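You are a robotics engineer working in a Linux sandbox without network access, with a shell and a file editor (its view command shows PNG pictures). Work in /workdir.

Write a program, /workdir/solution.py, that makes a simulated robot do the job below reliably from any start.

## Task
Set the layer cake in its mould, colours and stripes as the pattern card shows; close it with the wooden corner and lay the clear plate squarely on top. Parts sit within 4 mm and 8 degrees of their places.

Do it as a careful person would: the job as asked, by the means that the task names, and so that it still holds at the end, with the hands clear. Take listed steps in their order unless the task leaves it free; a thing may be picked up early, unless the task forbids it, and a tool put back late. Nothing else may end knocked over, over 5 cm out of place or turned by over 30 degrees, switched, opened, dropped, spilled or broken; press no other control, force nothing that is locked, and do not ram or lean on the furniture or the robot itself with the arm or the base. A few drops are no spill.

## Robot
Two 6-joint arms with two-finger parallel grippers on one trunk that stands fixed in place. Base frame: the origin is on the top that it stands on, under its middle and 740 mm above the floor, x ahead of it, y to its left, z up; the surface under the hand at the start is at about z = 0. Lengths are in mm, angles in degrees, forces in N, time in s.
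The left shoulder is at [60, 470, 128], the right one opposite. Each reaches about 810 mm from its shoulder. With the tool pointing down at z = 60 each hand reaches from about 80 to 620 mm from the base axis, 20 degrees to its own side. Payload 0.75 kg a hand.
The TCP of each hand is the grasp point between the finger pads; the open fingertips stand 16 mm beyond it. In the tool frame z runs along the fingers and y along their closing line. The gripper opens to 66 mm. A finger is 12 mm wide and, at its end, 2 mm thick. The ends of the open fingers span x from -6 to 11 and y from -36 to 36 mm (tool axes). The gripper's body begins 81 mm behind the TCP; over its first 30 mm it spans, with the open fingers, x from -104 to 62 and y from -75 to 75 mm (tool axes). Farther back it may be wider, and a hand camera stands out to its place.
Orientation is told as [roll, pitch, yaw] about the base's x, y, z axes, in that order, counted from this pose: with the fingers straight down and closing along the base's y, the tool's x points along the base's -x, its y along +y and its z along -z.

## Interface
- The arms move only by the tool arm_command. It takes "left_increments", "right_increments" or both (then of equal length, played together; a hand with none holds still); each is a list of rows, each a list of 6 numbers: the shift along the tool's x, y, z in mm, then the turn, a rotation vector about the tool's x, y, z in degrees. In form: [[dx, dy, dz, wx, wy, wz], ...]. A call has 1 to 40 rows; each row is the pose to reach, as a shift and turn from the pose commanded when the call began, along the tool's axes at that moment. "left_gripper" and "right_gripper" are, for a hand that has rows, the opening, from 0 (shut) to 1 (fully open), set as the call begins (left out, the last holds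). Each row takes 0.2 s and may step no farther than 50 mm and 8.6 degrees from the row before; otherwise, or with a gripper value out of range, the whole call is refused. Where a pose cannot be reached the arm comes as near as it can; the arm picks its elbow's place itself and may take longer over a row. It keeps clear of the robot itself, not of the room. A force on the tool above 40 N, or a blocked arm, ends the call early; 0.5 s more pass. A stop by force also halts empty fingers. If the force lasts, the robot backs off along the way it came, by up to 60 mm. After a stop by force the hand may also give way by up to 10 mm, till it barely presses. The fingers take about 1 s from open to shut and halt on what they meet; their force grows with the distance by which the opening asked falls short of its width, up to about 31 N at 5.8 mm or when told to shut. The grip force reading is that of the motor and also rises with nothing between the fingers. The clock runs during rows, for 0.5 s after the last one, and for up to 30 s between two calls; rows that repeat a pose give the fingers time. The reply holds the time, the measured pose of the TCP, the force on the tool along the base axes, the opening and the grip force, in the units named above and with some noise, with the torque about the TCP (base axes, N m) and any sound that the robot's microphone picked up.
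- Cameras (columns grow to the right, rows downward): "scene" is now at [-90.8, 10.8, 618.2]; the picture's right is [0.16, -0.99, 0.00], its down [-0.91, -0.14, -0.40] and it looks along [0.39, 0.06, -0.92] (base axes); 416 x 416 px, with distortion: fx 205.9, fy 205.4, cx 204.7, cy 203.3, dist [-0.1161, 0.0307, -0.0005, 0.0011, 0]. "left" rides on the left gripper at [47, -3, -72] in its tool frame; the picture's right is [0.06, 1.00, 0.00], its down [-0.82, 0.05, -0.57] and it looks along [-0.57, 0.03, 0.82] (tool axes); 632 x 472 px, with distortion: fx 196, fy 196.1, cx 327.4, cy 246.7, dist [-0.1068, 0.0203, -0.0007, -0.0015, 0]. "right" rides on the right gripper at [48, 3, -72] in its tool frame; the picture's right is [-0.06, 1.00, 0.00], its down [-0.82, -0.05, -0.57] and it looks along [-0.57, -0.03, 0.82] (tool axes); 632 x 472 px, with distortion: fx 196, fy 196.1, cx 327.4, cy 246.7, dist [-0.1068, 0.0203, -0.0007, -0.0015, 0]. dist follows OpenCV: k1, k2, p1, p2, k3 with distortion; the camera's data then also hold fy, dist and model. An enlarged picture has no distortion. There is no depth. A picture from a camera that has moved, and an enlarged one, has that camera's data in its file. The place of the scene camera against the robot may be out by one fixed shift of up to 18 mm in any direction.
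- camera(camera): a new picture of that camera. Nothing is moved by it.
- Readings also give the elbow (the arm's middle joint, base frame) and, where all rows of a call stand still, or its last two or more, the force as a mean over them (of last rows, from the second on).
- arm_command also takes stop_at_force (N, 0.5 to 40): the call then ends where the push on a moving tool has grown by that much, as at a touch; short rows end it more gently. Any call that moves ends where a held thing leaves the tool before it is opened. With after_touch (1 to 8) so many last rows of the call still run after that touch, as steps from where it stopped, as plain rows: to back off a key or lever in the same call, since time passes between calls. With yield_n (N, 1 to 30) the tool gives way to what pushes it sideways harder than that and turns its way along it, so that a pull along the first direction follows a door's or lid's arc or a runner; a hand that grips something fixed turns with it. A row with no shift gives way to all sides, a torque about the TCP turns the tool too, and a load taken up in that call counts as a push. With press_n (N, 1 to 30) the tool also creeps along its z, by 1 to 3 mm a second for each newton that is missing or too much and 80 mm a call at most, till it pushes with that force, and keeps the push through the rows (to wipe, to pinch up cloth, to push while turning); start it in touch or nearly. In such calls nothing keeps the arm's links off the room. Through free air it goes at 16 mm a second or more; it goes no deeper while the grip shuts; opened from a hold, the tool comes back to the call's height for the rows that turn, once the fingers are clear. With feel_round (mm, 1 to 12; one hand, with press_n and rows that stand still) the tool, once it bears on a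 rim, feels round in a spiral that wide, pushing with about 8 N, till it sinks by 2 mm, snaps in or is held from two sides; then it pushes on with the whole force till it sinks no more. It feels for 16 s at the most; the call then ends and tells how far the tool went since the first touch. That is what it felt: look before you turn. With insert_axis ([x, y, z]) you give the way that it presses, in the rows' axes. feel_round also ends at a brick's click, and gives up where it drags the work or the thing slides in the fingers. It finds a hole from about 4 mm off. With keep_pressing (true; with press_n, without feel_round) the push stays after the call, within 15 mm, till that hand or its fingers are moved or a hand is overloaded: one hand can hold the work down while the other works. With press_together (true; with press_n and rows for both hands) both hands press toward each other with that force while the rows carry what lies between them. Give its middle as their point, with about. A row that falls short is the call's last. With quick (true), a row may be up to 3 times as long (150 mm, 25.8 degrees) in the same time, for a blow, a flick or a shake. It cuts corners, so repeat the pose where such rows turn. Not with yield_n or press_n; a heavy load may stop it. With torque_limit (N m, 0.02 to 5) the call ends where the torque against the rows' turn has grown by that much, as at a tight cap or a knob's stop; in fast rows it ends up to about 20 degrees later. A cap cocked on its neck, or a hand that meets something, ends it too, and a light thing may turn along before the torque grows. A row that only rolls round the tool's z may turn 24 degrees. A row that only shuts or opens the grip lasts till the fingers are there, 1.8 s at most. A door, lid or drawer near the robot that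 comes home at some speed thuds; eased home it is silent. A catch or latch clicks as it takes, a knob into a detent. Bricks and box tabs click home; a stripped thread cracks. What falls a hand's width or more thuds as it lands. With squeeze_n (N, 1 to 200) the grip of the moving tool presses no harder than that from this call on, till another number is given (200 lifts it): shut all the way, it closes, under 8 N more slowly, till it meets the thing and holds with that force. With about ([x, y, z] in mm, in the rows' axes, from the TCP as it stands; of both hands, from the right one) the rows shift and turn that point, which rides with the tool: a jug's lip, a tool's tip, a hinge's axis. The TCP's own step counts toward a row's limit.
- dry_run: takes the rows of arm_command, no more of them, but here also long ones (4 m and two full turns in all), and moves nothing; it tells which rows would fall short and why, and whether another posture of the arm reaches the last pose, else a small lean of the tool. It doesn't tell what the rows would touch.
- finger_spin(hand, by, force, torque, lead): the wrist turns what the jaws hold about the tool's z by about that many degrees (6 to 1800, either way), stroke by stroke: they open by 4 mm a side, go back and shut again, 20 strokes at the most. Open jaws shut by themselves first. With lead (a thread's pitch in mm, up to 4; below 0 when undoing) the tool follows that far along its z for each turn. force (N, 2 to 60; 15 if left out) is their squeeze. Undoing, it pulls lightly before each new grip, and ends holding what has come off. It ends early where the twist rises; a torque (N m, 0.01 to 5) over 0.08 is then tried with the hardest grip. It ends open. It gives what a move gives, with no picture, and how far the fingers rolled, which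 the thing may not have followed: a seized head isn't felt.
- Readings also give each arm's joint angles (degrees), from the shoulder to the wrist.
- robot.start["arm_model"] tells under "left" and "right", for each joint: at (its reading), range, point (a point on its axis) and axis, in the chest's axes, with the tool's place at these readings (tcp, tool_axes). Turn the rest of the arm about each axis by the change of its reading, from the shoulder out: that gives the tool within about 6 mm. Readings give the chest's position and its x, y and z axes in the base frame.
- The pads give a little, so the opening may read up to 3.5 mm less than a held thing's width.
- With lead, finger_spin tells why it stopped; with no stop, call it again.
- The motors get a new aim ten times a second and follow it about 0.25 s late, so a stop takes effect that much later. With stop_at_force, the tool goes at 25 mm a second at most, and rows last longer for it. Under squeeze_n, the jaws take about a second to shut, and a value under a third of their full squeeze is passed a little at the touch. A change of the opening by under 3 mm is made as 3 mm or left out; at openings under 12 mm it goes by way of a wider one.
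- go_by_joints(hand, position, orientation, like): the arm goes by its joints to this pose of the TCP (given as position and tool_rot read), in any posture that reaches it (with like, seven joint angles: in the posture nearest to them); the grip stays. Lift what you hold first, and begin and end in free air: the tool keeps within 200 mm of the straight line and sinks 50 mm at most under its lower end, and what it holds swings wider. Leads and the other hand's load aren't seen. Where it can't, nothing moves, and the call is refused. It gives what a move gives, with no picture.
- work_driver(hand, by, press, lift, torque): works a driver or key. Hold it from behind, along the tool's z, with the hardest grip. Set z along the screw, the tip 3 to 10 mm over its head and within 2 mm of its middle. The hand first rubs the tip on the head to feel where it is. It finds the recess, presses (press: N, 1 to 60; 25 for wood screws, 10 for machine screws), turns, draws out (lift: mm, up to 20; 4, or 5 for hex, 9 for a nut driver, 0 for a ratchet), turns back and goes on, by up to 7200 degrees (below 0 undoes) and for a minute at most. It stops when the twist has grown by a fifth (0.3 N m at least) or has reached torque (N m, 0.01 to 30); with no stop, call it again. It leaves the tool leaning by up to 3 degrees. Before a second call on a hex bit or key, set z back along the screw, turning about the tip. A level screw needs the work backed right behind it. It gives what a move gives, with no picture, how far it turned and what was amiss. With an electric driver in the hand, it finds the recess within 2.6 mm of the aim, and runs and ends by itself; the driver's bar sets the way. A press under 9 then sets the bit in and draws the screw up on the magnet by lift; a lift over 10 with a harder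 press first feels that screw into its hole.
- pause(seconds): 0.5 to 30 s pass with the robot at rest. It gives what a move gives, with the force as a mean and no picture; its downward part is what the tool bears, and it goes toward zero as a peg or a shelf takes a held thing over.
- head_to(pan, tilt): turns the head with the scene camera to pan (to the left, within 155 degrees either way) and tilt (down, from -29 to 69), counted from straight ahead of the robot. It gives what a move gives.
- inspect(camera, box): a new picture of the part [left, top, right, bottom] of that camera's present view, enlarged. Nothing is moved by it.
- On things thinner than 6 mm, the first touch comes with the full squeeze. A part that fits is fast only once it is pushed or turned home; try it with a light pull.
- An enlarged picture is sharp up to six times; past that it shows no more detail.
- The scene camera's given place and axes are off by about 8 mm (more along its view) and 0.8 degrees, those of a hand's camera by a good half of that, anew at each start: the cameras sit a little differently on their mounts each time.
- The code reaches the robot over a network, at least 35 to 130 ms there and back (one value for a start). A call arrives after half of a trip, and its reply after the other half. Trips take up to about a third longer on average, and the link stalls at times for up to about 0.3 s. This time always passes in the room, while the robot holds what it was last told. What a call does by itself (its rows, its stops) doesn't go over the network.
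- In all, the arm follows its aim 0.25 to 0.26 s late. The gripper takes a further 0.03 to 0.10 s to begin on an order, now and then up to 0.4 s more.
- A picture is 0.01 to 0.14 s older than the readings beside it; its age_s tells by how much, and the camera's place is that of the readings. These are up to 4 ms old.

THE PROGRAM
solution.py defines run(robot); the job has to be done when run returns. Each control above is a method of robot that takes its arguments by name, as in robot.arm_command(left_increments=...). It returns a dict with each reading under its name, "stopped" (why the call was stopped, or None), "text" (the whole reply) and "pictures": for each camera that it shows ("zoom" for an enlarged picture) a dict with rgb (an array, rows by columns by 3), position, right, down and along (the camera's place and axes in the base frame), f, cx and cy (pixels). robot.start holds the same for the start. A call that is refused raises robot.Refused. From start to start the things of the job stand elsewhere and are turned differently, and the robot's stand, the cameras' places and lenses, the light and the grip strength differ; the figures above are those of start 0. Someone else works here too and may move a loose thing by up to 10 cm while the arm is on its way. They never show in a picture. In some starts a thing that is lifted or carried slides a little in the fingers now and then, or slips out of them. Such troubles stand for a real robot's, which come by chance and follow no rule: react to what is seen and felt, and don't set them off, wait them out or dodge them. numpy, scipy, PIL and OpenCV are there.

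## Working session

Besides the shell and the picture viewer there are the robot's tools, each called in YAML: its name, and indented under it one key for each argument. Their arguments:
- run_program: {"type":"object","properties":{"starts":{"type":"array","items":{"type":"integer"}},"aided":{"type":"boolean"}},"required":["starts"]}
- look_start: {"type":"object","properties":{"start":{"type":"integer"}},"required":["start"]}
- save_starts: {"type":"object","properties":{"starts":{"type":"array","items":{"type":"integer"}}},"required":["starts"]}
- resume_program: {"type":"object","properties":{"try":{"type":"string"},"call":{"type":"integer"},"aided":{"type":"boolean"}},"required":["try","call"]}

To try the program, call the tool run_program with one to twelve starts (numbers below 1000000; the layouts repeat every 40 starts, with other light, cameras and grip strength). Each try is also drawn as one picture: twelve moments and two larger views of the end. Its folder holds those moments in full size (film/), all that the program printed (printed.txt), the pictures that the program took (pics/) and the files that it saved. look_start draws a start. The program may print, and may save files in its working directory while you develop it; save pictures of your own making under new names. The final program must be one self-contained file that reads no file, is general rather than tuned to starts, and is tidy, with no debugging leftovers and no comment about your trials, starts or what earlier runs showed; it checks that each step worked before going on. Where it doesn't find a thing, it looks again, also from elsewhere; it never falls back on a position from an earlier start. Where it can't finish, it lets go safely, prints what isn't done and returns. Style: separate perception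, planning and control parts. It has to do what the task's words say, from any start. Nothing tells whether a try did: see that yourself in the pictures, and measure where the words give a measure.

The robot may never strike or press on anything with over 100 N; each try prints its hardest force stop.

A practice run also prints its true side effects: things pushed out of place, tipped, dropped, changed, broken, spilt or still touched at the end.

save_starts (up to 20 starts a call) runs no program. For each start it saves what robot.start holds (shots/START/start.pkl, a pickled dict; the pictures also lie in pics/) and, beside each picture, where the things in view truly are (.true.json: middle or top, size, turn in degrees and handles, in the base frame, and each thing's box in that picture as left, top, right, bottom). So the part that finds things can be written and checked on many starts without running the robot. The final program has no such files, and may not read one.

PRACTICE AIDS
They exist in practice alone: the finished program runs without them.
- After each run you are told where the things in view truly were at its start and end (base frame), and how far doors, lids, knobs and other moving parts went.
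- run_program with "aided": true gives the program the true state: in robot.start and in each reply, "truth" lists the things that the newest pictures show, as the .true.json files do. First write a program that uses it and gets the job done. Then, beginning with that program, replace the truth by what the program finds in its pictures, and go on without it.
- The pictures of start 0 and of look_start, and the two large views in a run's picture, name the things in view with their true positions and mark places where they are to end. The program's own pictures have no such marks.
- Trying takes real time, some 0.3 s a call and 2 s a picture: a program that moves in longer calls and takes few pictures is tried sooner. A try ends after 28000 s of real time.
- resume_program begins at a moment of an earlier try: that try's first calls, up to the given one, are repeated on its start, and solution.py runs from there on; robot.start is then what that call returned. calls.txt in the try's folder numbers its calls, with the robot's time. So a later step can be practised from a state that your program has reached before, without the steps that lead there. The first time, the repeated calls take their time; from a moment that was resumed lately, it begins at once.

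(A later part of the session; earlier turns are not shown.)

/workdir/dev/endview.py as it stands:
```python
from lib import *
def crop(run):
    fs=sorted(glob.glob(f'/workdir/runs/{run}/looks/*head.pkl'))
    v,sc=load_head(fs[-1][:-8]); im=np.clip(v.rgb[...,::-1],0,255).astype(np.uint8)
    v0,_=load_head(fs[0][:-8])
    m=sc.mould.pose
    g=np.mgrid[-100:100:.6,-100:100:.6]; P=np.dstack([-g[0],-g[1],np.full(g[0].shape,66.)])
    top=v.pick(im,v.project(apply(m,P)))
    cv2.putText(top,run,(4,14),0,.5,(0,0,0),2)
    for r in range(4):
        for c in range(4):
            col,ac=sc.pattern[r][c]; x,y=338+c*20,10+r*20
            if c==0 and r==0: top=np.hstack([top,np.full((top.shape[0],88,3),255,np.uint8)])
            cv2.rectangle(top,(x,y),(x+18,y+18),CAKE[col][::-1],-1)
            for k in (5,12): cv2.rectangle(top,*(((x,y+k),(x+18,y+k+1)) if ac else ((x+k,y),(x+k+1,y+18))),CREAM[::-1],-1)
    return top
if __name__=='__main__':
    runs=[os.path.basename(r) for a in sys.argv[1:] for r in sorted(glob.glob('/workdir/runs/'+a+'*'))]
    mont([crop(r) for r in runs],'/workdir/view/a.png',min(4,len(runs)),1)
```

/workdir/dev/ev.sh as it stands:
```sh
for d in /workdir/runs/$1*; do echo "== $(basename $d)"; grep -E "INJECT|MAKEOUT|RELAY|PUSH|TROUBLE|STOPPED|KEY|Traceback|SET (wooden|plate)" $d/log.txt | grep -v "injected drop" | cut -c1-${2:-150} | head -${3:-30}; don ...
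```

View /workdir/view/a.png

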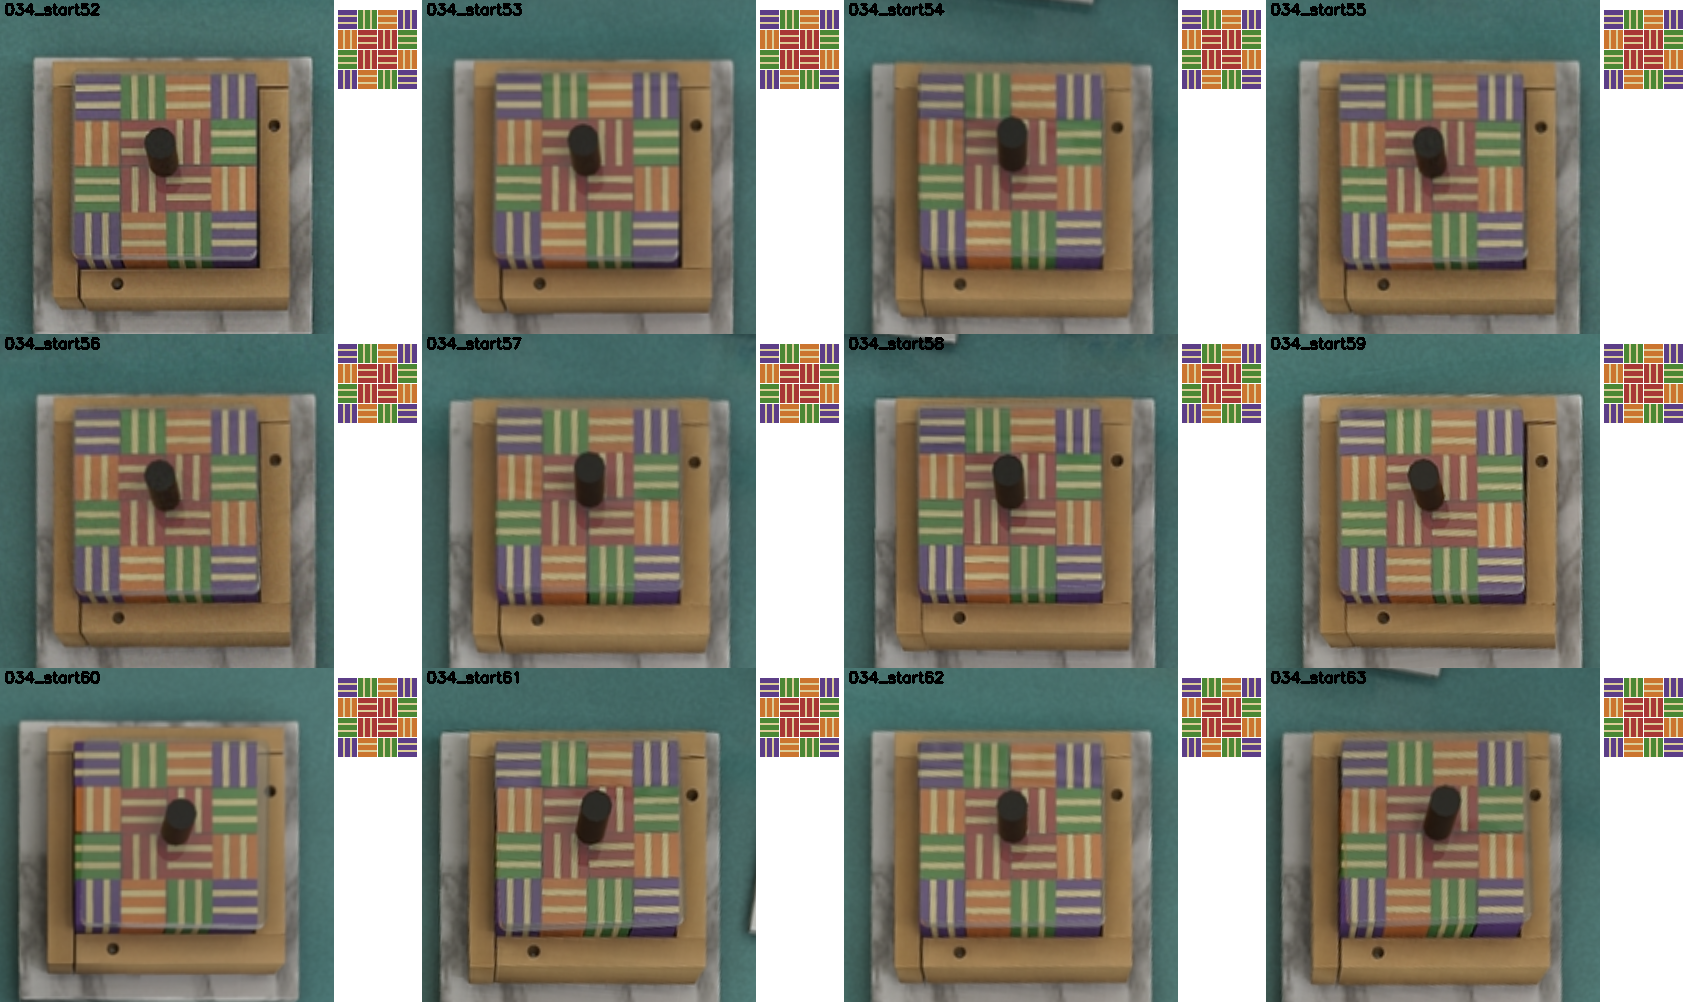

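run_program:
  starts: [64,65,66,67,68,69,70,71,72,73,74,75]

```text
start 64: the program ran to its end; ended at 820 s after 595 calls; force stops 0; side effects: none; picture: runs/039_start64/film.png
truly, at the start (base frame, mm): cake mould middle [185.0, 32.0, 26.0], turned -93.0 degrees; striped cake block middle [274.0, 360.0, 27.0], turned 18.0 degrees; striped cake block middle [267.0, -337.0, 27.0], turned -91.0 degrees; striped cake block middle [364.0, 250.0, 27.0], turned -80.0 degrees; striped cake block middle [261.0, 422.0, 27.0], turned 21.0 degrees; striped cake block middle [351.0, 312.0, 27.0], turned -75.0 degrees; striped cake block middle [215.0, -205.0, 27.0], turned -100.0 degrees; striped cake block middle [299.0, 237.0, 27.0], turned 15.0 degrees; striped cake block middle [281.0, -212.0, 27.0], turned 3.0 degrees; striped cake block middle [287.0, -149.0, 27.0], turned -102.0 degrees; striped cake block middle [201.0, -330.0, 27.0], turned -102.0 degrees; striped cake block middle [222.0, -142.0, 27.0], turned -9.0 degrees; striped cake block middle [274.0, -274.0, 27.0], turned -97.0 degrees; striped cake block middle [339.0, 373.0, 27.0], turned -71.0 degrees; striped cake block middle [287.0, 298.0, 27.0], turned -70.0 degrees; striped cake block middle [326.0, 435.0, 27.0], turned -74.0 degrees
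truly, at the end (base frame, mm): cake mould middle [185.0, 32.0, 26.0], turned -93.0 degrees; striped cake block middle [147.0, 76.0, 46.0], turned -3.0 degrees; striped cake block middle [228.0, 44.0, 46.0], turned 177.0 degrees; striped cake block middle [201.0, 73.0, 46.0], turned -3.0 degrees; striped cake block middle [225.0, -10.0, 46.0], turned 177.0 degrees; striped cake block middle [145.0, 49.0, 46.0], turned -93.0 degrees; striped cake block middle [200.0, 46.0, 46.0], turned -93.0 degrees; striped cake block middle [172.0, 47.0, 46.0], turned -3.0 degrees; striped cake block middle [144.0, 21.0, 46.0], turned -3.0 degrees; striped cake block middle [197.0, -8.0, 46.0], turned -93.0 degrees; striped cake block middle [171.0, 20.0, 46.0], turned -93.0 degrees; striped cake block middle [199.0, 19.0, 46.0], turned -3.0 degrees; striped cake block middle [170.0, -7.0, 46.0], turned -3.0 degrees; striped cake block middle [230.0, 72.0, 46.0], turned -93.0 degrees; striped cake block middle [226.0, 17.0, 46.0], turned 87.0 degrees; striped cake block middle [174.0, 75.0, 46.0], turned -93.0 degrees
The cake is set, closed and covered.

start 65: the program ran to its end; ended at 728 s after 539 calls; force stops 0; side effects: none; picture: runs/039_start65/film.png
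truly, at the start (base frame, mm): cake mould middle [260.0, 76.0, 26.0], turned -92.0 degrees; striped cake block middle [256.0, 399.0, 27.0], turned -7.0 degrees; striped cake block middle [266.0, -323.0, 27.0], turned -87.0 degrees; striped cake block middle [291.0, 261.0, 27.0], turned -105.0 degrees; striped cake block middle [270.0, 460.0, 27.0], turned -4.0 degrees; striped cake block middle [305.0, 322.0, 27.0], turned -100.0 degrees; striped cake block middle [206.0, -195.0, 27.0], turned -96.0 degrees; striped cake block middle [227.0, 276.0, 27.0], turned -10.0 degrees; striped cake block middle [272.0, -197.0, 27.0], turned 7.0 degrees; striped cake block middle [274.0, -134.0, 27.0], turned -98.0 degrees; striped cake block middle [200.0, -321.0, 27.0], turned -98.0 degrees; striped cake block middle [208.0, -132.0, 27.0], turned -6.0 degrees; striped cake block middle [269.0, -260.0, 27.0], turned -93.0 degrees; striped cake block middle [320.0, 384.0, 27.0], turned -96.0 degrees; striped cake block middle [241.0, 337.0, 27.0], turned -95.0 degrees; striped cake block middle [335.0, 445.0, 27.0], turned -99.0 degrees
truly, at the end (base frame, mm): cake mould middle [260.0, 76.0, 26.0], turned -92.0 degrees; striped cake block middle [220.0, 119.0, 46.0], turned -2.0 degrees; striped cake block middle [301.0, 89.0, 46.0], turned 178.0 degrees; striped cake block middle [301.0, 62.0, 46.0], turned -92.0 degrees; striped cake block middle [303.0, 116.0, 46.0], turned 88.0 degrees; striped cake block middle [275.0, 117.0, 46.0], turned 179.0 degrees; striped cake block middle [273.0, 89.0, 46.0], turned -92.0 degrees; striped cake block middle [246.0, 90.0, 46.0], turned -2.0 degrees; striped cake block middle [218.0, 64.0, 46.0], turned -2.0 degrees; striped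 cake block middle [272.0, 34.0, 46.0], turned -92.0 degrees; striped cake block middle [246.0, 63.0, 46.0], turned -92.0 degrees; striped cake block middle [274.0, 61.0, 46.0], turned -2.0 degrees; striped cake block middle [245.0, 35.0, 46.0], turned -2.0 degrees; striped cake block middle [300.0, 33.0, 46.0], turned -2.0 degrees; striped cake block middle [219.0, 92.0, 46.0], turned -92.0 degrees; striped cake block middle [247.0, 117.0, 46.0], turned -92.0 degrees
The cake is set, closed and covered.

start 66: the program ran to its end; ended at 881 s after 670 calls; force stops 0; side effects: none; picture: runs/039_start66/film.png
truly, at the start (base frame, mm): cake mould middle [232.0, -6.0, 26.0], turned -98.0 degrees; striped cake block middle [296.0, 305.0, 27.0], turned 9.0 degrees; striped cake block middle [267.0, -358.0, 27.0], turned -81.0 degrees; striped cake block middle [369.0, 183.0, 27.0], turned -89.0 degrees; striped cake block middle [292.0, 368.0, 27.0], turned 13.0 degrees; striped cake block middle [365.0, 246.0, 27.0], turned -83.0 degrees; striped cake block middle [194.0, -236.0, 27.0], turned -90.0 degrees; striped cake block middle [303.0, 179.0, 27.0], turned 7.0 degrees; striped cake block middle [259.0, -232.0, 27.0], turned 13.0 degrees; striped cake block middle [256.0, -169.0, 27.0], turned -93.0 degrees; striped cake block middle [201.0, -362.0, 27.0], turned -93.0 degrees; striped cake block middle [190.0, -173.0, 27.0], turned 0.0 degrees; striped cake block middle [263.0, -295.0, 27.0], turned -87.0 degrees; striped cake block middle [362.0, 309.0, 27.0], turned -79.0 degrees; striped cake block middle [300.0, 242.0, 27.0], turned -78.0 degrees; striped cake block middle [358.0, 372.0, 27.0], turned -82.0 degrees
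truly, at the end (base frame, mm): cake mould middle [232.0, -6.0, 26.0], turned -98.0 degrees; striped cake block middle [197.0, 42.0, 46.0], turned -8.0 degrees; striped cake block middle [241.0, -48.0, 46.0], turned -98.0 degrees; striped cake block middle [214.0, -44.0, 46.0], turned -8.0 degrees; striped cake block middle [188.0, -39.0, 46.0], turned 82.0 degrees; striped cake block middle [251.0, 34.0, 46.0], turned -9.0 degrees; striped cake block middle [247.0, 6.0, 46.0], turned -98.0 degrees; striped cake block middle [220.0, 11.0, 46.0], turned -9.0 degrees; striped cake block middle [189.0, -12.0, 46.0], turned -8.0 degrees; striped cake block middle [274.0, 3.0, 46.0], turned -8.0 degrees; striped cake block middle [216.0, -16.0, 46.0], turned -99.0 degrees; striped cake block middle [244.0, -21.0, 46.0], turned -8.0 degrees; striped cake block middle [193.0, 15.0, 46.0], turned -98.0 degrees; striped cake block middle [279.0, 30.0, 46.0], turned -98.0 degrees; striped cake block middle [271.0, -24.0, 46.0], turned 82.0 degrees; striped cake block middle [224.0, 38.0, 46.0], turned -99.0 degrees
The cake is set, closed and covered.

start 67: the program ran to its end; ended at 917 s after 648 calls; force stops 0; side effects: none; picture: runs/039_start67/film.png
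truly, at the start (base frame, mm): cake mould middle [257.0, 50.0, 26.0], turned -81.0 degrees; striped cake block middle [284.0, 383.0, 27.0], turned -1.0 degrees; striped cake block middle [287.0, -342.0, 27.0], turned -89.0 degrees; striped cake block middle [333.0, 250.0, 27.0], turned -99.0 degrees; striped cake block middle [292.0, 446.0, 27.0], turned 2.0 degrees; striped cake block middle [341.0, 312.0, 27.0], turned -94.0 degrees; striped cake block middle [232.0, -212.0, 27.0], turned -98.0 degrees; striped cake block middle [268.0, 258.0, 27.0], turned -4.0 degrees; striped cake block middle [298.0, -217.0, 27.0], turned 4.0 degrees; striped cake block middle [303.0, -154.0, 27.0], turned -101.0 degrees; striped cake block middle [222.0, -337.0, 27.0], turned -101.0 degrees; striped cake block middle [237.0, -149.0, 27.0], turned -8.0 degrees; striped cake block middle [293.0, -280.0, 27.0], turned -95.0 degrees; striped cake block middle [349.0, 375.0, 27.0], turned -90.0 degrees; striped cake block middle [276.0, 321.0, 27.0], turned -89.0 degrees; striped cake block middle [357.0, 437.0, 27.0], turned -93.0 degrees
truly, at the end (base frame, mm): cake mould middle [257.0, 50.0, 26.0], turned -81.0 degrees; striped cake block middle [210.0, 84.0, 46.0], turned 9.0 degrees; striped cake block middle [296.0, 71.0, 46.0], turned 9.0 degrees; striped cake block middle [301.0, 44.0, 46.0], turned -81.0 degrees; striped cake block middle [291.0, 99.0, 46.0], turned 99.0 degrees; striped cake block middle [264.0, 93.0, 46.0], turned -171.0 degrees; striped cake block middle [269.0, 66.0, 46.0], turned -80.0 degrees; striped cake block middle [273.0, 39.0, 46.0], turned 10.0 degrees; striped cake block middle [219.0, 30.0, 46.0], turned 9.0 degrees; striped cake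 block middle [278.0, 13.0, 46.0], turned -80.0 degrees; striped cake block middle [246.0, 35.0, 46.0], turned -81.0 degrees; striped cake block middle [242.0, 62.0, 46.0], turned 9.0 degrees; striped cake block middle [214.0, 57.0, 46.0], turned -81.0 degrees; striped cake block middle [305.0, 17.0, 46.0], turned 10.0 degrees; striped cake block middle [250.0, 8.0, 46.0], turned -170.0 degrees; striped cake block middle [237.0, 89.0, 46.0], turned -81.0 degrees
The cake is set, closed and covered.

start 68: the program ran to its end; ended at 840 s after 636 calls; force stops 0; side effects: none; picture: runs/039_start68/film.png
truly, at the start (base frame, mm): cake mould middle [171.0, -4.0, 26.0], turned -104.0 degrees; striped cake block middle [231.0, 291.0, 27.0], turned 5.0 degrees; striped cake block middle [328.0, -357.0, 27.0], turned -83.0 degrees; striped cake block middle [294.0, 164.0, 27.0], turned -93.0 degrees; striped cake block middle [232.0, 354.0, 27.0], turned 8.0 degrees; striped cake block middle [295.0, 227.0, 27.0], turned -88.0 degrees; striped cake block middle [258.0, -233.0, 27.0], turned -92.0 degrees; striped cake block middle [228.0, 165.0, 27.0], turned 3.0 degrees; striped cake block middle [324.0, -231.0, 27.0], turned 11.0 degrees; striped cake block middle [322.0, -168.0, 27.0], turned -94.0 degrees; striped cake block middle [262.0, -359.0, 27.0], turned -94.0 degrees; striped cake block middle [256.0, -170.0, 27.0], turned -2.0 degrees; striped cake block middle [326.0, -294.0, 27.0], turned -89.0 degrees; striped cake block middle [297.0, 290.0, 27.0], turned -83.0 degrees; striped cake block middle [229.0, 228.0, 27.0], turned -83.0 degrees; striped cake block middle [298.0, 353.0, 27.0], turned -86.0 degrees
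truly, at the end (base frame, mm): cake mould middle [171.0, -4.0, 26.0], turned -104.0 degrees; striped cake block middle [222.0, 26.0, 46.0], turned 76.0 degrees; striped cake block middle [167.0, 40.0, 46.0], turned -104.0 degrees; striped cake block middle [135.0, 20.0, 46.0], turned -104.0 degrees; striped cake block middle [141.0, 46.0, 46.0], turned -14.0 degrees; striped cake block middle [194.0, 33.0, 46.0], turned -15.0 degrees; striped cake block middle [187.0, 7.0, 46.0], turned -105.0 degrees; striped cake block middle [161.0, 13.0, 46.0], turned -14.0 degrees; striped cake block middle [128.0, -7.0, 46.0], turned -14.0 degrees; striped cake block middle [175.0, -46.0, 46.0], turned -104.0 degrees; striped cake block middle [154.0, -13.0, 46.0], turned -104.0 degrees; striped cake block middle [181.0, -20.0, 46.0], turned -14.0 degrees; striped cake block middle [148.0, -40.0, 46.0], turned -14.0 degrees; striped cake block middle [202.0, -53.0, 46.0], turned -14.0 degrees; striped cake block middle [208.0, -27.0, 46.0], turned 76.0 degrees; striped cake block middle [215.0, 0.0, 46.0], turned -14.0 degrees
Looking again, as the purple block isn't where it was.
The cake is set, closed and covered.

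start 69: the program ran to its end; ended at 880 s after 614 calls; force stops 0; side effects: none; picture: runs/039_start69/film.png
truly, at the start (base frame, mm): cake mould middle [210.0, -32.0, 26.0], turned -92.0 degrees; striped cake block middle [218.0, 254.0, 27.0], turned 5.0 degrees; striped cake block middle [298.0, -419.0, 27.0], turned -97.0 degrees; striped cake block middle [282.0, 127.0, 27.0], turned -93.0 degrees; striped cake block middle [220.0, 317.0, 27.0], turned 8.0 degrees; striped cake block middle [283.0, 190.0, 27.0], turned -88.0 degrees; striped cake block middle [259.0, -282.0, 27.0], turned -105.0 degrees; striped cake block middle [216.0, 128.0, 27.0], turned 3.0 degrees; striped cake block middle [324.0, -295.0, 27.0], turned -3.0 degrees; striped cake block middle [336.0, -234.0, 27.0], turned -108.0 degrees; striped cake block middle [233.0, -405.0, 27.0], turned -108.0 degrees; striped cake block middle [272.0, -220.0, 27.0], turned -15.0 degrees; striped cake block middle [311.0, -357.0, 27.0], turned -102.0 degrees; striped cake block middle [284.0, 253.0, 27.0], turned -83.0 degrees; striped cake block middle [217.0, 191.0, 27.0], turned -83.0 degrees; striped cake block middle [286.0, 316.0, 27.0], turned -86.0 degrees
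truly, at the end (base frame, mm): cake mould middle [210.0, -32.0, 26.0], turned -92.0 degrees; striped cake block middle [170.0, 11.0, 46.0], turned -2.0 degrees; striped cake block middle [197.0, 11.0, 46.0], turned -92.0 degrees; striped cake block middle [224.0, 9.0, 46.0], turned 178.0 degrees; striped cake block middle [168.0, -71.0, 46.0], turned -91.0 degrees; striped cake block middle [195.0, -71.0, 46.0], turned 179.0 degrees; striped cake block middle [224.0, -18.0, 46.0], turned -91.0 degrees; striped cake block middle [196.0, -44.0, 46.0], turned -92.0 degrees; striped cake block middle [223.0, -72.0, 46.0], turned 89.0 degrees; striped cake block middle [168.0, -43.0, 46.0], turned 179.0 degrees; striped cake block middle [196.0, -16.0, 46.0], turned -2.0 degrees; striped cake block middle [223.0, -45.0, 46.0], turned -1.0 degrees; striped cake block middle [169.0, -16.0, 46.0], turned -91.0 degrees; striped cake block middle [253.0, 9.0, 46.0], turned -92.0 degrees; striped cake block middle [251.0, -45.0, 46.0], turned 89.0 degrees; striped cake block middle [252.0, -18.0, 46.0], turned -1.0 degrees
The cake is set, closed and covered.

start 70: the program ran to its end; ended at 911 s after 665 calls; force stops 0; side effects: none; picture: runs/039_start70/film.png
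truly, at the start (base frame, mm): cake mould middle [211.0, 51.0, 26.0], turned -97.0 degrees; striped cake block middle [250.0, 349.0, 27.0], turned 12.0 degrees; striped cake block middle [257.0, -338.0, 27.0], turned -92.0 degrees; striped cake block middle [329.0, 232.0, 27.0], turned -86.0 degrees; striped cake block middle [243.0, 412.0, 27.0], turned 16.0 degrees; striped cake block middle [322.0, 294.0, 27.0], turned -80.0 degrees; striped cake block middle [208.0, -204.0, 27.0], turned -101.0 degrees; striped cake block middle [264.0, 224.0, 27.0], turned 10.0 degrees; striped cake block middle [274.0, -213.0, 27.0], turned 2.0 degrees; striped cake block middle [282.0, -150.0, 27.0], turned -104.0 degrees; striped cake block middle [192.0, -329.0, 27.0], turned -103.0 degrees; striped cake block middle [216.0, -142.0, 27.0], turned -11.0 degrees; striped cake block middle [265.0, -275.0, 27.0], turned -98.0 degrees; striped cake block middle [315.0, 357.0, 27.0], turned -76.0 degrees; striped cake block middle [257.0, 287.0, 27.0], turned -75.0 degrees; striped cake block middle [308.0, 419.0, 27.0], turned -79.0 degrees
truly, at the end (base frame, mm): cake mould middle [211.0, 51.0, 26.0], turned -97.0 degrees; striped cake block middle [257.0, 87.0, 46.0], turned 83.0 degrees; striped cake block middle [222.0, 9.0, 46.0], turned -97.0 degrees; striped cake block middle [195.0, 12.0, 46.0], turned -7.0 degrees; striped cake block middle [176.0, 97.0, 46.0], turned -7.0 degrees; striped cake block middle [230.0, 90.0, 46.0], turned -7.0 degrees; striped cake block middle [227.0, 63.0, 46.0], turned -97.0 degrees; striped cake block middle [199.0, 66.0, 46.0], turned -7.0 degrees; striped cake block middle [169.0, 43.0, 46.0], turned -7.0 degrees; striped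 cake block middle [254.0, 60.0, 46.0], turned -7.0 degrees; striped cake block middle [197.0, 39.0, 46.0], turned -97.0 degrees; striped cake block middle [224.0, 36.0, 46.0], turned -7.0 degrees; striped cake block middle [173.0, 70.0, 46.0], turned -97.0 degrees; striped cake block middle [248.0, 6.0, 46.0], turned -7.0 degrees; striped cake block middle [252.0, 33.0, 46.0], turned 83.0 degrees; striped cake block middle [203.0, 94.0, 46.0], turned -97.0 degrees
Looking again, as the right arm was stopped: stopped in row 1 (right hand): the held thing left the tool; the commanded pose is now the measured one.
The cake is set, closed and covered.

start 71: the program ran to its end; ended at 888 s after 657 calls; force stops 0; side effects: none; picture: runs/039_start71/film.png
truly, at the start (base frame, mm): cake mould middle [230.0, 11.0, 26.0], turned -91.0 degrees; striped cake block middle [307.0, 284.0, 27.0], turned 6.0 degrees; striped cake block middle [328.0, -379.0, 27.0], turned -64.0 degrees; striped cake block middle [373.0, 158.0, 27.0], turned -92.0 degrees; striped cake block middle [308.0, 347.0, 27.0], turned 9.0 degrees; striped cake block middle [373.0, 221.0, 27.0], turned -87.0 degrees; striped cake block middle [221.0, -285.0, 27.0], turned -72.0 degrees; striped cake block middle [307.0, 158.0, 27.0], turned 4.0 degrees; striped cake block middle [283.0, -262.0, 27.0], turned 30.0 degrees; striped cake block middle [260.0, -203.0, 27.0], turned -75.0 degrees; striped cake block middle [267.0, -403.0, 27.0], turned -75.0 degrees; striped cake block middle [198.0, -227.0, 27.0], turned 18.0 degrees; striped cake block middle [306.0, -320.0, 27.0], turned -69.0 degrees; striped cake block middle [373.0, 284.0, 27.0], turned -82.0 degrees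; striped cake block middle [307.0, 221.0, 27.0], turned -82.0 degrees; striped cake block middle [374.0, 347.0, 27.0], turned -85.0 degrees
truly, at the end (base frame, mm): cake mould middle [230.0, 11.0, 26.0], turned -91.0 degrees; striped cake block middle [272.0, 52.0, 46.0], turned 90.0 degrees; striped cake block middle [244.0, -29.0, 46.0], turned -90.0 degrees; striped cake block middle [244.0, 53.0, 46.0], turned 179.0 degrees; striped cake block middle [189.0, 54.0, 46.0], turned 0.0 degrees; striped cake block middle [271.0, -2.0, 46.0], turned 90.0 degrees; striped cake block middle [217.0, -2.0, 46.0], turned -90.0 degrees; striped cake block middle [216.0, 25.0, 46.0], turned 0.0 degrees; striped cake block middle [188.0, -1.0, 46.0], turned -1.0 degrees; striped cake block middle [271.0, 25.0, 46.0], turned 0.0 degrees; striped cake block middle [244.0, 25.0, 46.0], turned -90.0 degrees; striped cake block middle [244.0, -2.0, 46.0], turned 0.0 degrees; striped cake block middle [217.0, -29.0, 46.0], turned 0.0 degrees; striped cake block middle [271.0, -29.0, 46.0], turned 180.0 degrees; striped cake block middle [189.0, 26.0, 46.0], turned -91.0 degrees; striped cake block middle [216.0, 53.0, 46.0], turned -90.0 degrees
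The cake is set, closed and covered.

start 72: the program ran to its end; ended at 745 s after 551 calls; force stops 0; side effects: none; picture: runs/039_start72/film.png
truly, at the start (base frame, mm): cake mould middle [250.0, 62.0, 26.0], turned -95.0 degrees; striped cake block middle [216.0, 363.0, 27.0], turned 12.0 degrees; striped cake block middle [312.0, -336.0, 27.0], turned -81.0 degrees; striped cake block middle [294.0, 244.0, 27.0], turned -86.0 degrees; striped cake block middle [209.0, 425.0, 27.0], turned 15.0 degrees; striped cake block middle [288.0, 307.0, 27.0], turned -81.0 degrees; striped cake block middle [237.0, -215.0, 27.0], turned -90.0 degrees; striped cake block middle [229.0, 237.0, 27.0], turned 10.0 degrees; striped cake block middle [303.0, -210.0, 27.0], turned 13.0 degrees; striped cake block middle [299.0, -147.0, 27.0], turned -92.0 degrees; striped cake block middle [246.0, -340.0, 27.0], turned -92.0 degrees; striped cake block middle [233.0, -152.0, 27.0], turned 1.0 degrees; striped cake block middle [307.0, -273.0, 27.0], turned -87.0 degrees; striped cake block middle [281.0, 369.0, 27.0], turned -76.0 degrees; striped cake block middle [222.0, 300.0, 27.0], turned -76.0 degrees; striped cake block middle [275.0, 432.0, 27.0], turned -79.0 degrees
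truly, at the end (base frame, mm): cake mould middle [250.0, 62.0, 26.0], turned -95.0 degrees; striped cake block middle [294.0, 99.0, 46.0], turned 85.0 degrees; striped cake block middle [260.0, 21.0, 46.0], turned -95.0 degrees; striped cake block middle [210.0, 79.0, 46.0], turned -95.0 degrees; striped cake block middle [213.0, 106.0, 46.0], turned -5.0 degrees; striped cake block middle [267.0, 102.0, 46.0], turned -5.0 degrees; striped cake block middle [264.0, 75.0, 46.0], turned -95.0 degrees; striped cake block middle [237.0, 77.0, 46.0], turned -5.0 degrees; striped cake block middle [208.0, 52.0, 46.0], turned -5.0 degrees; striped cake block middle [291.0, 72.0, 46.0], turned -5.0 degrees; striped cake block middle [235.0, 50.0, 46.0], turned -95.0 degrees; striped cake block middle [262.0, 48.0, 46.0], turned -5.0 degrees; striped cake block middle [233.0, 23.0, 46.0], turned -5.0 degrees; striped cake block middle [287.0, 19.0, 46.0], turned -5.0 degrees; striped cake block middle [290.0, 45.0, 46.0], turned 85.0 degrees; striped cake block middle [240.0, 104.0, 46.0], turned -95.0 degrees
The cake is set, closed and covered.

start 73: the program ran to its end; ended at 883 s after 652 calls; force stops 0; side effects: none; picture: runs/039_start73/film.png
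truly, at the start (base frame, mm): cake mould middle [196.0, 9.0, 26.0], turned -100.0 degrees; striped cake block middle [229.0, 326.0, 27.0], turned 12.0 degrees; striped cake block middle [295.0, -341.0, 27.0], turned -70.0 degrees; striped cake block middle [307.0, 207.0, 27.0], turned -86.0 degrees; striped cake block middle [223.0, 388.0, 27.0], turned 15.0 degrees; striped cake block middle [301.0, 269.0, 27.0], turned -81.0 degrees; striped cake block middle [199.0, -236.0, 27.0], turned -79.0 degrees; striped cake block middle [242.0, 200.0, 27.0], turned 9.0 degrees; striped cake block middle [263.0, -219.0, 27.0], turned 24.0 degrees; striped cake block middle [247.0, -158.0, 27.0], turned -82.0 degrees; striped cake block middle [231.0, -358.0, 27.0], turned -81.0 degrees; striped cake block middle [184.0, -175.0, 27.0], turned 11.0 degrees; striped cake block middle [279.0, -280.0, 27.0], turned -76.0 degrees; striped cake block middle [295.0, 332.0, 27.0], turned -77.0 degrees; striped cake block middle [235.0, 263.0, 27.0], turned -76.0 degrees; striped cake block middle [289.0, 395.0, 27.0], turned -80.0 degrees
truly, at the end (base frame, mm): cake mould middle [196.0, 9.0, 26.0], turned -100.0 degrees; striped cake block middle [163.0, 57.0, 46.0], turned -10.0 degrees; striped cake block middle [154.0, 4.0, 46.0], turned -10.0 degrees; striped cake block middle [176.0, -29.0, 46.0], turned -10.0 degrees; striped cake block middle [149.0, -24.0, 46.0], turned -99.0 degrees; striped cake block middle [158.0, 31.0, 46.0], turned -100.0 degrees; striped cake block middle [180.0, -2.0, 46.0], turned -99.0 degrees; striped cake block middle [185.0, 25.0, 46.0], turned -10.0 degrees; striped cake block middle [203.0, -33.0, 46.0], turned 81.0 degrees; striped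 cake block middle [240.0, 15.0, 46.0], turned -9.0 degrees; striped cake block middle [213.0, 20.0, 46.0], turned -100.0 degrees; striped cake block middle [208.0, -7.0, 46.0], turned -9.0 degrees; striped cake block middle [235.0, -11.0, 46.0], turned 81.0 degrees; striped cake block middle [244.0, 43.0, 46.0], turned -100.0 degrees; striped cake block middle [217.0, 47.0, 46.0], turned -11.0 degrees; striped cake block middle [190.0, 52.0, 46.0], turned -100.0 degrees
The cake is set, closed and covered.

start 74: the program ran to its end; ended at 927 s after 711 calls; force stops 0; side effects: none; picture: runs/039_start74/film.png
truly, at the start (base frame, mm): cake mould middle [248.0, -75.0, 26.0], turned -88.0 degrees; striped cake block middle [218.0, 254.0, 27.0], turned 10.0 degrees; striped cake block middle [275.0, -440.0, 27.0], turned -95.0 degrees; striped cake block middle [293.0, 133.0, 27.0], turned -88.0 degrees; striped cake block middle [214.0, 317.0, 27.0], turned 13.0 degrees; striped cake block middle [288.0, 196.0, 27.0], turned -83.0 degrees; striped cake block middle [232.0, -305.0, 27.0], turned -104.0 degrees; striped cake block middle [227.0, 129.0, 27.0], turned 8.0 degrees; striped cake block middle [297.0, -316.0, 27.0], turned -1.0 degrees; striped cake block middle [308.0, -254.0, 27.0], turned -106.0 degrees; striped cake block middle [210.0, -429.0, 27.0], turned -106.0 degrees; striped cake block middle [243.0, -243.0, 27.0], turned -13.0 degrees; striped cake block middle [286.0, -378.0, 27.0], turned -101.0 degrees; striped cake block middle [284.0, 259.0, 27.0], turned -78.0 degrees; striped cake block middle [223.0, 192.0, 27.0], turned -78.0 degrees; striped cake block middle [280.0, 322.0, 27.0], turned -81.0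 degrees
truly, at the end (base frame, mm): cake mould middle [248.0, -75.0, 26.0], turned -88.0 degrees; striped cake block middle [205.0, -35.0, 46.0], turned 2.0 degrees; striped cake block middle [289.0, -59.0, 46.0], turned 2.0 degrees; striped cake block middle [206.0, -62.0, 46.0], turned -88.0 degrees; striped cake block middle [208.0, -117.0, 46.0], turned -88.0 degrees; striped cake block middle [260.0, -33.0, 46.0], turned 2.0 degrees; striped cake block middle [233.0, -62.0, 46.0], turned 2.0 degrees; striped cake block middle [262.0, -61.0, 46.0], turned -88.0 degrees; striped cake block middle [207.0, -89.0, 46.0], turned 2.0 degrees; striped cake block middle [263.0, -115.0, 46.0], turned -87.0 degrees; striped cake block middle [235.0, -89.0, 46.0], turned -87.0 degrees; striped cake block middle [262.0, -88.0, 46.0], turned 2.0 degrees; striped cake block middle [236.0, -116.0, 46.0], turned 3.0 degrees; striped cake block middle [288.0, -32.0, 46.0], turned -88.0 degrees; striped cake block middle [289.0, -87.0, 46.0], turned 92.0 degrees; striped cake block middle [232.0, -34.0, 46.0], turned -88.0 degrees
Looking again, as the right arm was stopped: stopped in row 3 (right hand): the held thing left the tool; the commanded pose is now the measured one.
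The cake is set, closed and covered.

start 75: the program ran to its end; ended at 802 s after 581 calls; force stops 0; side effects: none; picture: runs/039_start75/film.png
truly, at the start (base frame, mm): cake mould middle [263.0, 48.0, 26.0], turned -101.0 degrees; striped cake block middle [265.0, 378.0, 27.0], turned -1.0 degrees; striped cake block middle [314.0, -356.0, 27.0], turned -98.0 degrees; striped cake block middle [315.0, 245.0, 27.0], turned -99.0 degrees; striped cake block middle [273.0, 441.0, 27.0], turned 2.0 degrees; striped cake block middle [323.0, 308.0, 27.0], turned -94.0 degrees; striped cake block middle [279.0, -218.0, 27.0], turned -107.0 degrees; striped cake block middle [250.0, 253.0, 27.0], turned -3.0 degrees; striped cake block middle [343.0, -233.0, 27.0], turned -4.0 degrees; striped cake block middle [358.0, -172.0, 27.0], turned -110.0 degrees; striped cake block middle [250.0, -340.0, 27.0], turned -110.0 degrees; striped cake block middle [294.0, -157.0, 27.0], turned -17.0 degrees; striped cake block middle [328.0, -295.0, 27.0], turned -104.0 degrees; striped cake block middle [331.0, 370.0, 27.0], turned -89.0 degrees; striped cake block middle [257.0, 316.0, 27.0], turned -89.0 degrees; striped cake block middle [338.0, 433.0, 27.0], turned -92.0 degrees
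truly, at the end (base frame, mm): cake mould middle [263.0, 48.0, 26.0], turned -101.0 degrees; striped cake block middle [231.0, 96.0, 46.0], turned -11.0 degrees; striped cake block middle [269.0, 7.0, 46.0], turned -102.0 degrees; striped cake block middle [301.0, 27.0, 46.0], turned -101.0 degrees; striped cake block middle [313.0, 82.0, 46.0], turned 79.0 degrees; striped cake block middle [285.0, 87.0, 46.0], turned 169.0 degrees; striped cake block middle [279.0, 61.0, 46.0], turned -101.0 degrees; striped cake block middle [275.0, 34.0, 46.0], turned -11.0 degrees; striped cake block middle [220.0, 43.0, 46.0], turned -11.0 degrees; striped cake block middle [307.0, 54.0, 46.0], turned -11.0 degrees; striped cake block middle [247.0, 37.0, 46.0], turned -101.0 degrees; striped cake block middle [252.0, 65.0, 46.0], turned -11.0 degrees; striped cake block middle [225.0, 69.0, 46.0], turned -101.0 degrees; striped cake block middle [296.0, 0.0, 46.0], turned -11.0 degrees; striped cake block middle [242.0, 11.0, 46.0], turned -11.0 degrees; striped cake block middle [257.0, 92.0, 46.0], turned -101.0 degrees
The cake is set, closed and covered.
```

```bash
cd /workdir/dev; python endview.py 039; ls ../view | head; ls ../runs | tail -15
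```

```text
a.png
b.png
036_start60
037_start60
038_start60
039_start64
039_start65
039_start66
039_start67
039_start68
039_start69
039_start70
039_start71
039_start72
039_start73
039_start74
039_start75
```

View /workdir/view/a.png

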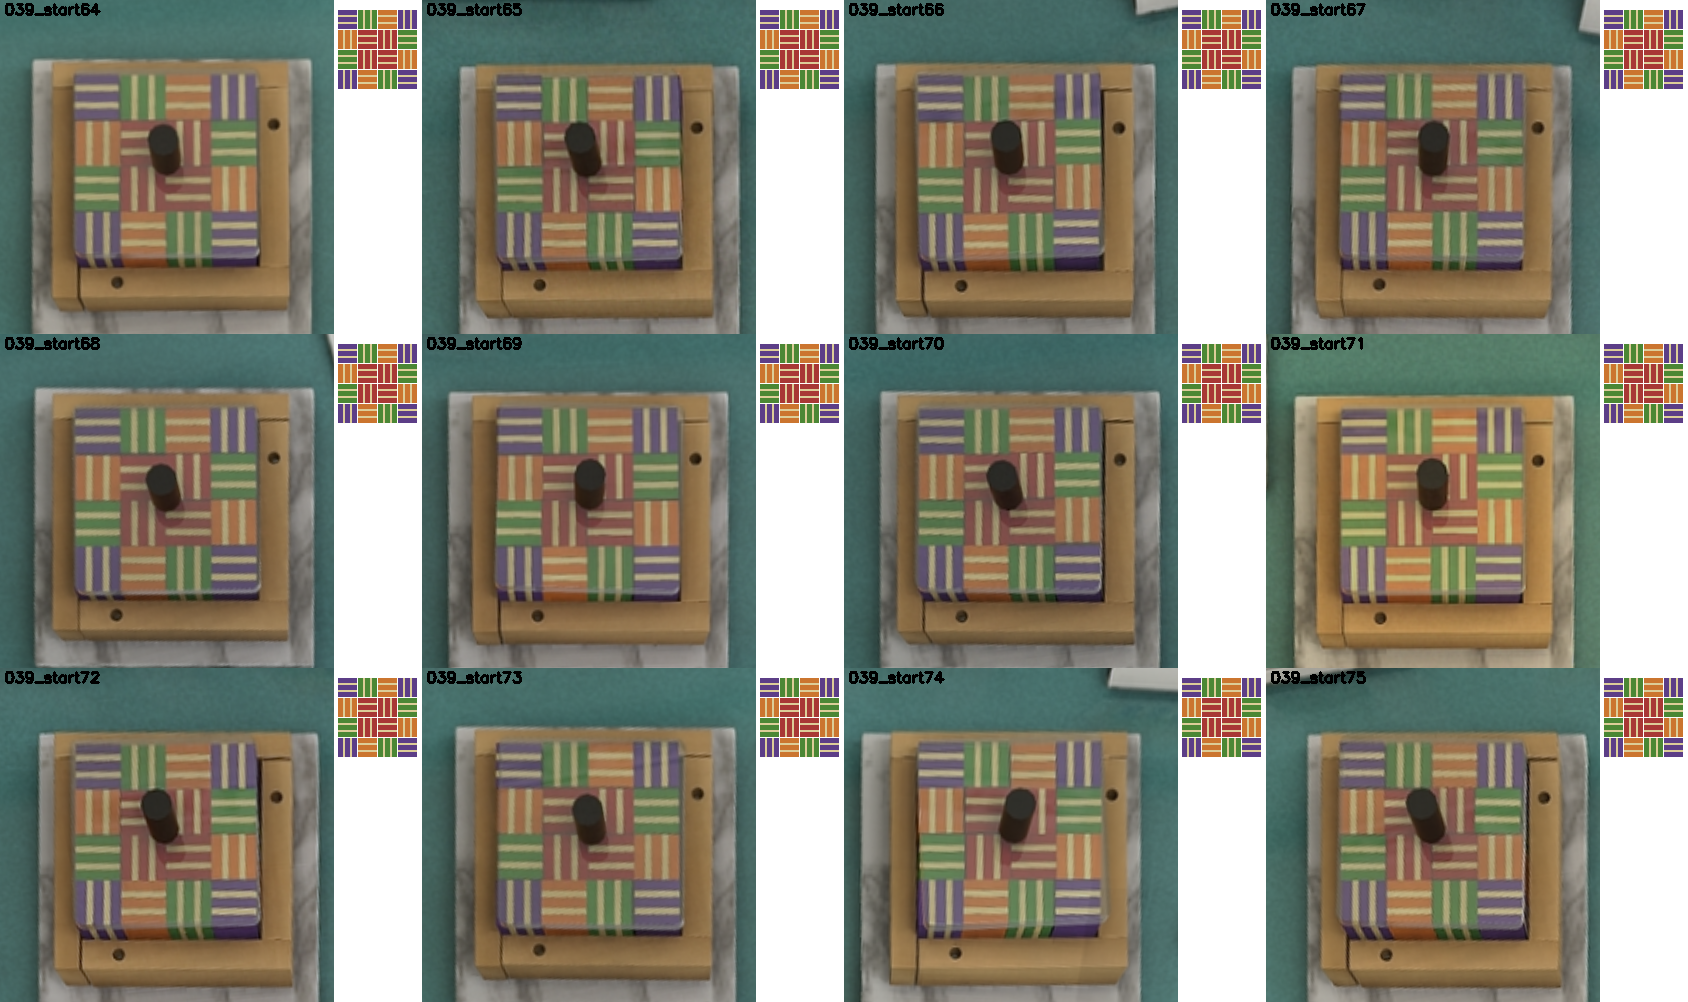

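```bash
cd /workdir; sh dev/ev.sh 039 | head -80; cat dev/endview.py; ls runs/039_start64 runs/039_start64/film; ls runs/039_start64/pics | tail -5
```

```text
== 039_start64
 762.4   SET wooden corner 1 [-55.47 -56.54  26.32] lean 1.3 yaw 0.2 m=1.00/134
 811.1   SET plate 1 [ 0.54 -0.14 66.  ] lean 0.0 yaw 0.0 m=0.88/22
== 039_start65
 672.5   SET wooden corner 1 [-55.32 -55.49  26.17] lean 0.7 yaw 0.2 m=1.00/137
 720.1   SET plate 1 [-1.46  0.22 66.  ] lean 0.0 yaw 0.0 m=1.00/26
== 039_start66
 732.6 PUSH (3, 3) 0 ('left', -7, 23)
 826.7   SET wooden corner 1 [-56.27 -56.91  25.25] lean 0.5 yaw -0.1 m=0.99/153
 872.7   SET plate 1 [ 0.25  0.03 66.  ] lean 0.0 yaw 0.0 m=0.88/22
== 039_start67
 120.5 PUSH (0, 1) 0 ('left', 9, 23)
 454.9 PUSH (1, 3) 1 ('right', -81, 14)
 860.0   SET wooden corner 1 [-55.86 -55.51  26.22] lean 0.9 yaw -0.3 m=0.99/143
 907.6   SET plate 1 [-1.1   0.04 66.  ] lean 0.0 yaw -0.5 m=1.00/29
== 039_start68
  32.8 TROUBLE the purple block isn't where it was
 786.5   SET wooden corner 1 [-56.37 -55.78  26.03] lean 0.8 yaw -0.2 m=1.00/147
 831.5   SET plate 1 [-0.28 -0.68 66.  ] lean 0.0 yaw 0.0 m=1.00/29
== 039_start69
 823.2   SET wooden corner 1 [-55.88 -56.72  26.09] lean 0.7 yaw -0.3 m=0.99/143
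 871.2   SET plate 1 [ 0.66 -0.4  66.  ] lean 0.0 yaw -2.0 m=0.97/32
== 039_start70
 540.2 PUSH (2, 3) 0 ('left', -7, 23)
 684.3 PUSH (3, 2) 1 ('left', -97, 14)
 781.6 STOPPED stopped in row 1 (right hand): the held thing left the tool; the commanded pose is now the measured one call 568 gap 0.0 25.4 tip [  31
 781.6 TROUBLE the right arm was stopped: stopped in row 1 (right hand): the held thing left the tool; the commanded pose is now the measured one
 847.8   SET wooden corner 1 [-56.97 -56.55  26.95] lean 1.8 yaw -0.3 m=1.00/136
 902.9   SET plate 1 [-0.45 -0.23 66.  ] lean 0.0 yaw 0.0 m=1.00/26
== 039_start71
  36.4 MAKEOUT 4 1 purple block [363. 282.  27.] -> [361.2 278.4  26.7] lean 0 up [ 0. -0.  1.] m=0.90 t=15.8
 764.5 PUSH (3, 3) 1 ('right', -91, 14)
 830.7   SET wooden corner 1 [-56.17 -55.94  26.1 ] lean 1.1 yaw -0.1 m=0.99/145
 877.8   SET plate 1 [-0.45 -0.28 66.  ] lean 0.0 yaw -0.5 m=1.00/25
== 039_start72
 691.7   SET wooden corner 1 [-56.49 -56.27  25.63] lean 0.3 yaw -0.1 m=1.00/145
 736.0   SET plate 1 [-0.35  0.06 66.  ] lean 0.0 yaw 0.0 m=1.00/31
== 039_start73
 552.4 PUSH (2, 3) 1 ('right', -10, 26)
 832.1   SET wooden corner 1 [-55.56 -55.72  25.45] lean 0.4 yaw -0.4 m=0.97/133
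 874.0   SET plate 1 [-0.86 -1.27 66.  ] lean 0.0 yaw -0.5 m=1.00/25
== 039_start74
 807.2 STOPPED stopped in row 3 (right hand): the held thing left the tool; the commanded pose is now the measured one call 623 gap 0.0 23.6 tip [  50
 807.2 TROUBLE the right arm was stopped: stopped in row 3 (right hand): the held thing left the tool; the commanded pose is now the measured one
 868.8   SET wooden corner 1 [-55.86 -56.37  26.63] lean 1.6 yaw 0.3 m=0.96/149
 918.6   SET plate 1 [-0.41 -0.94 66.  ] lean 0.0 yaw 2.5 m=1.00/37
== 039_start75
 379.4 PUSH (1, 3) 1 ('right', -101, 14)
 750.0   SET wooden corner 1 [-57.4  -56.85  27.41] lean 2.3 yaw -0.1 m=0.98/156
 793.9   SET plate 1 [-0.11 -0.32 66.  ] lean 0.0 yaw 0.0 m=0.97/36
from lib import *
def crop(run):
    fs=sorted(glob.glob(f'/workdir/runs/{run}/looks/*head.pkl'))
    v,sc=load_head(fs[-1][:-8]); im=np.clip(v.rgb[...,::-1],0,255).astype(np.uint8)
    v0,_=load_head(fs[0][:-8])
    m=sc.mould.pose
    g=np.mgrid[-100:100:.6,-100:100:.6]; P=np.dstack([-g[0],-g[1],np.full(g[0].shape,66.)])
    top=v.pick(im,v.project(apply(m,P)))
    cv2.putText(top,run,(4,14),0,.5,(0,0,0),2)
    for r in range(4):
        for c in range(4):
            col,ac=sc.pattern[r][c]; x,y=338+c*20,10+r*20
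            if c==0 and r==0: top=np.hstack([top,np.full((top.shape[0],88,3),255,np.uint8)])
            cv2.rectangle(top,(x,y),(x+18,y+18),CAKE[col][::-1],-1)
            for k in (5,12): cv2.rectangle(top,*(((x,y+k),(x+18,y+k+1)) if ac else ((x+k,y),(x+k+1,y+18))),CREAM[::-1],-1)
    return top
if __name__=='__main__':
    runs=[os.path.basename(r) for a in sys.argv[1:] for r in sorted(glob.glob('/workdir/runs/'+a+'*'))]
    mont([crop(r) for r in runs],'/workdir/view/a.png',min(4,len(runs)),1)
runs/039_start64:
calls.txt
film
film.png
log.txt
looks
moves.txt
pics
printed.txt
solution.py
start.pkl
state_106.pkl
state_15.pkl
state_156.pkl
state_187.pkl
state_219.pkl
state_243.pkl
state_271.pkl
state_306.pkl
state_334.pkl
state_363.pkl
state_404.pkl
state_43.pkl
state_436.pkl
state_461.pkl
state_493.pkl
state_524.pkl
state_558.pkl
state_76.pkl

runs/039_start64/film:
00_0s.png
01_34s.png
02_55s.png
03_102s.png
04_146s.png
05_194s.png
06_240s.png
07_308s.png
08_389s.png
09_538s.png
10_663s.png
11_820s.png
640_zoom.png
641_zoom.json
641_zoom.png
642_zoom.json
642_zoom.png
```

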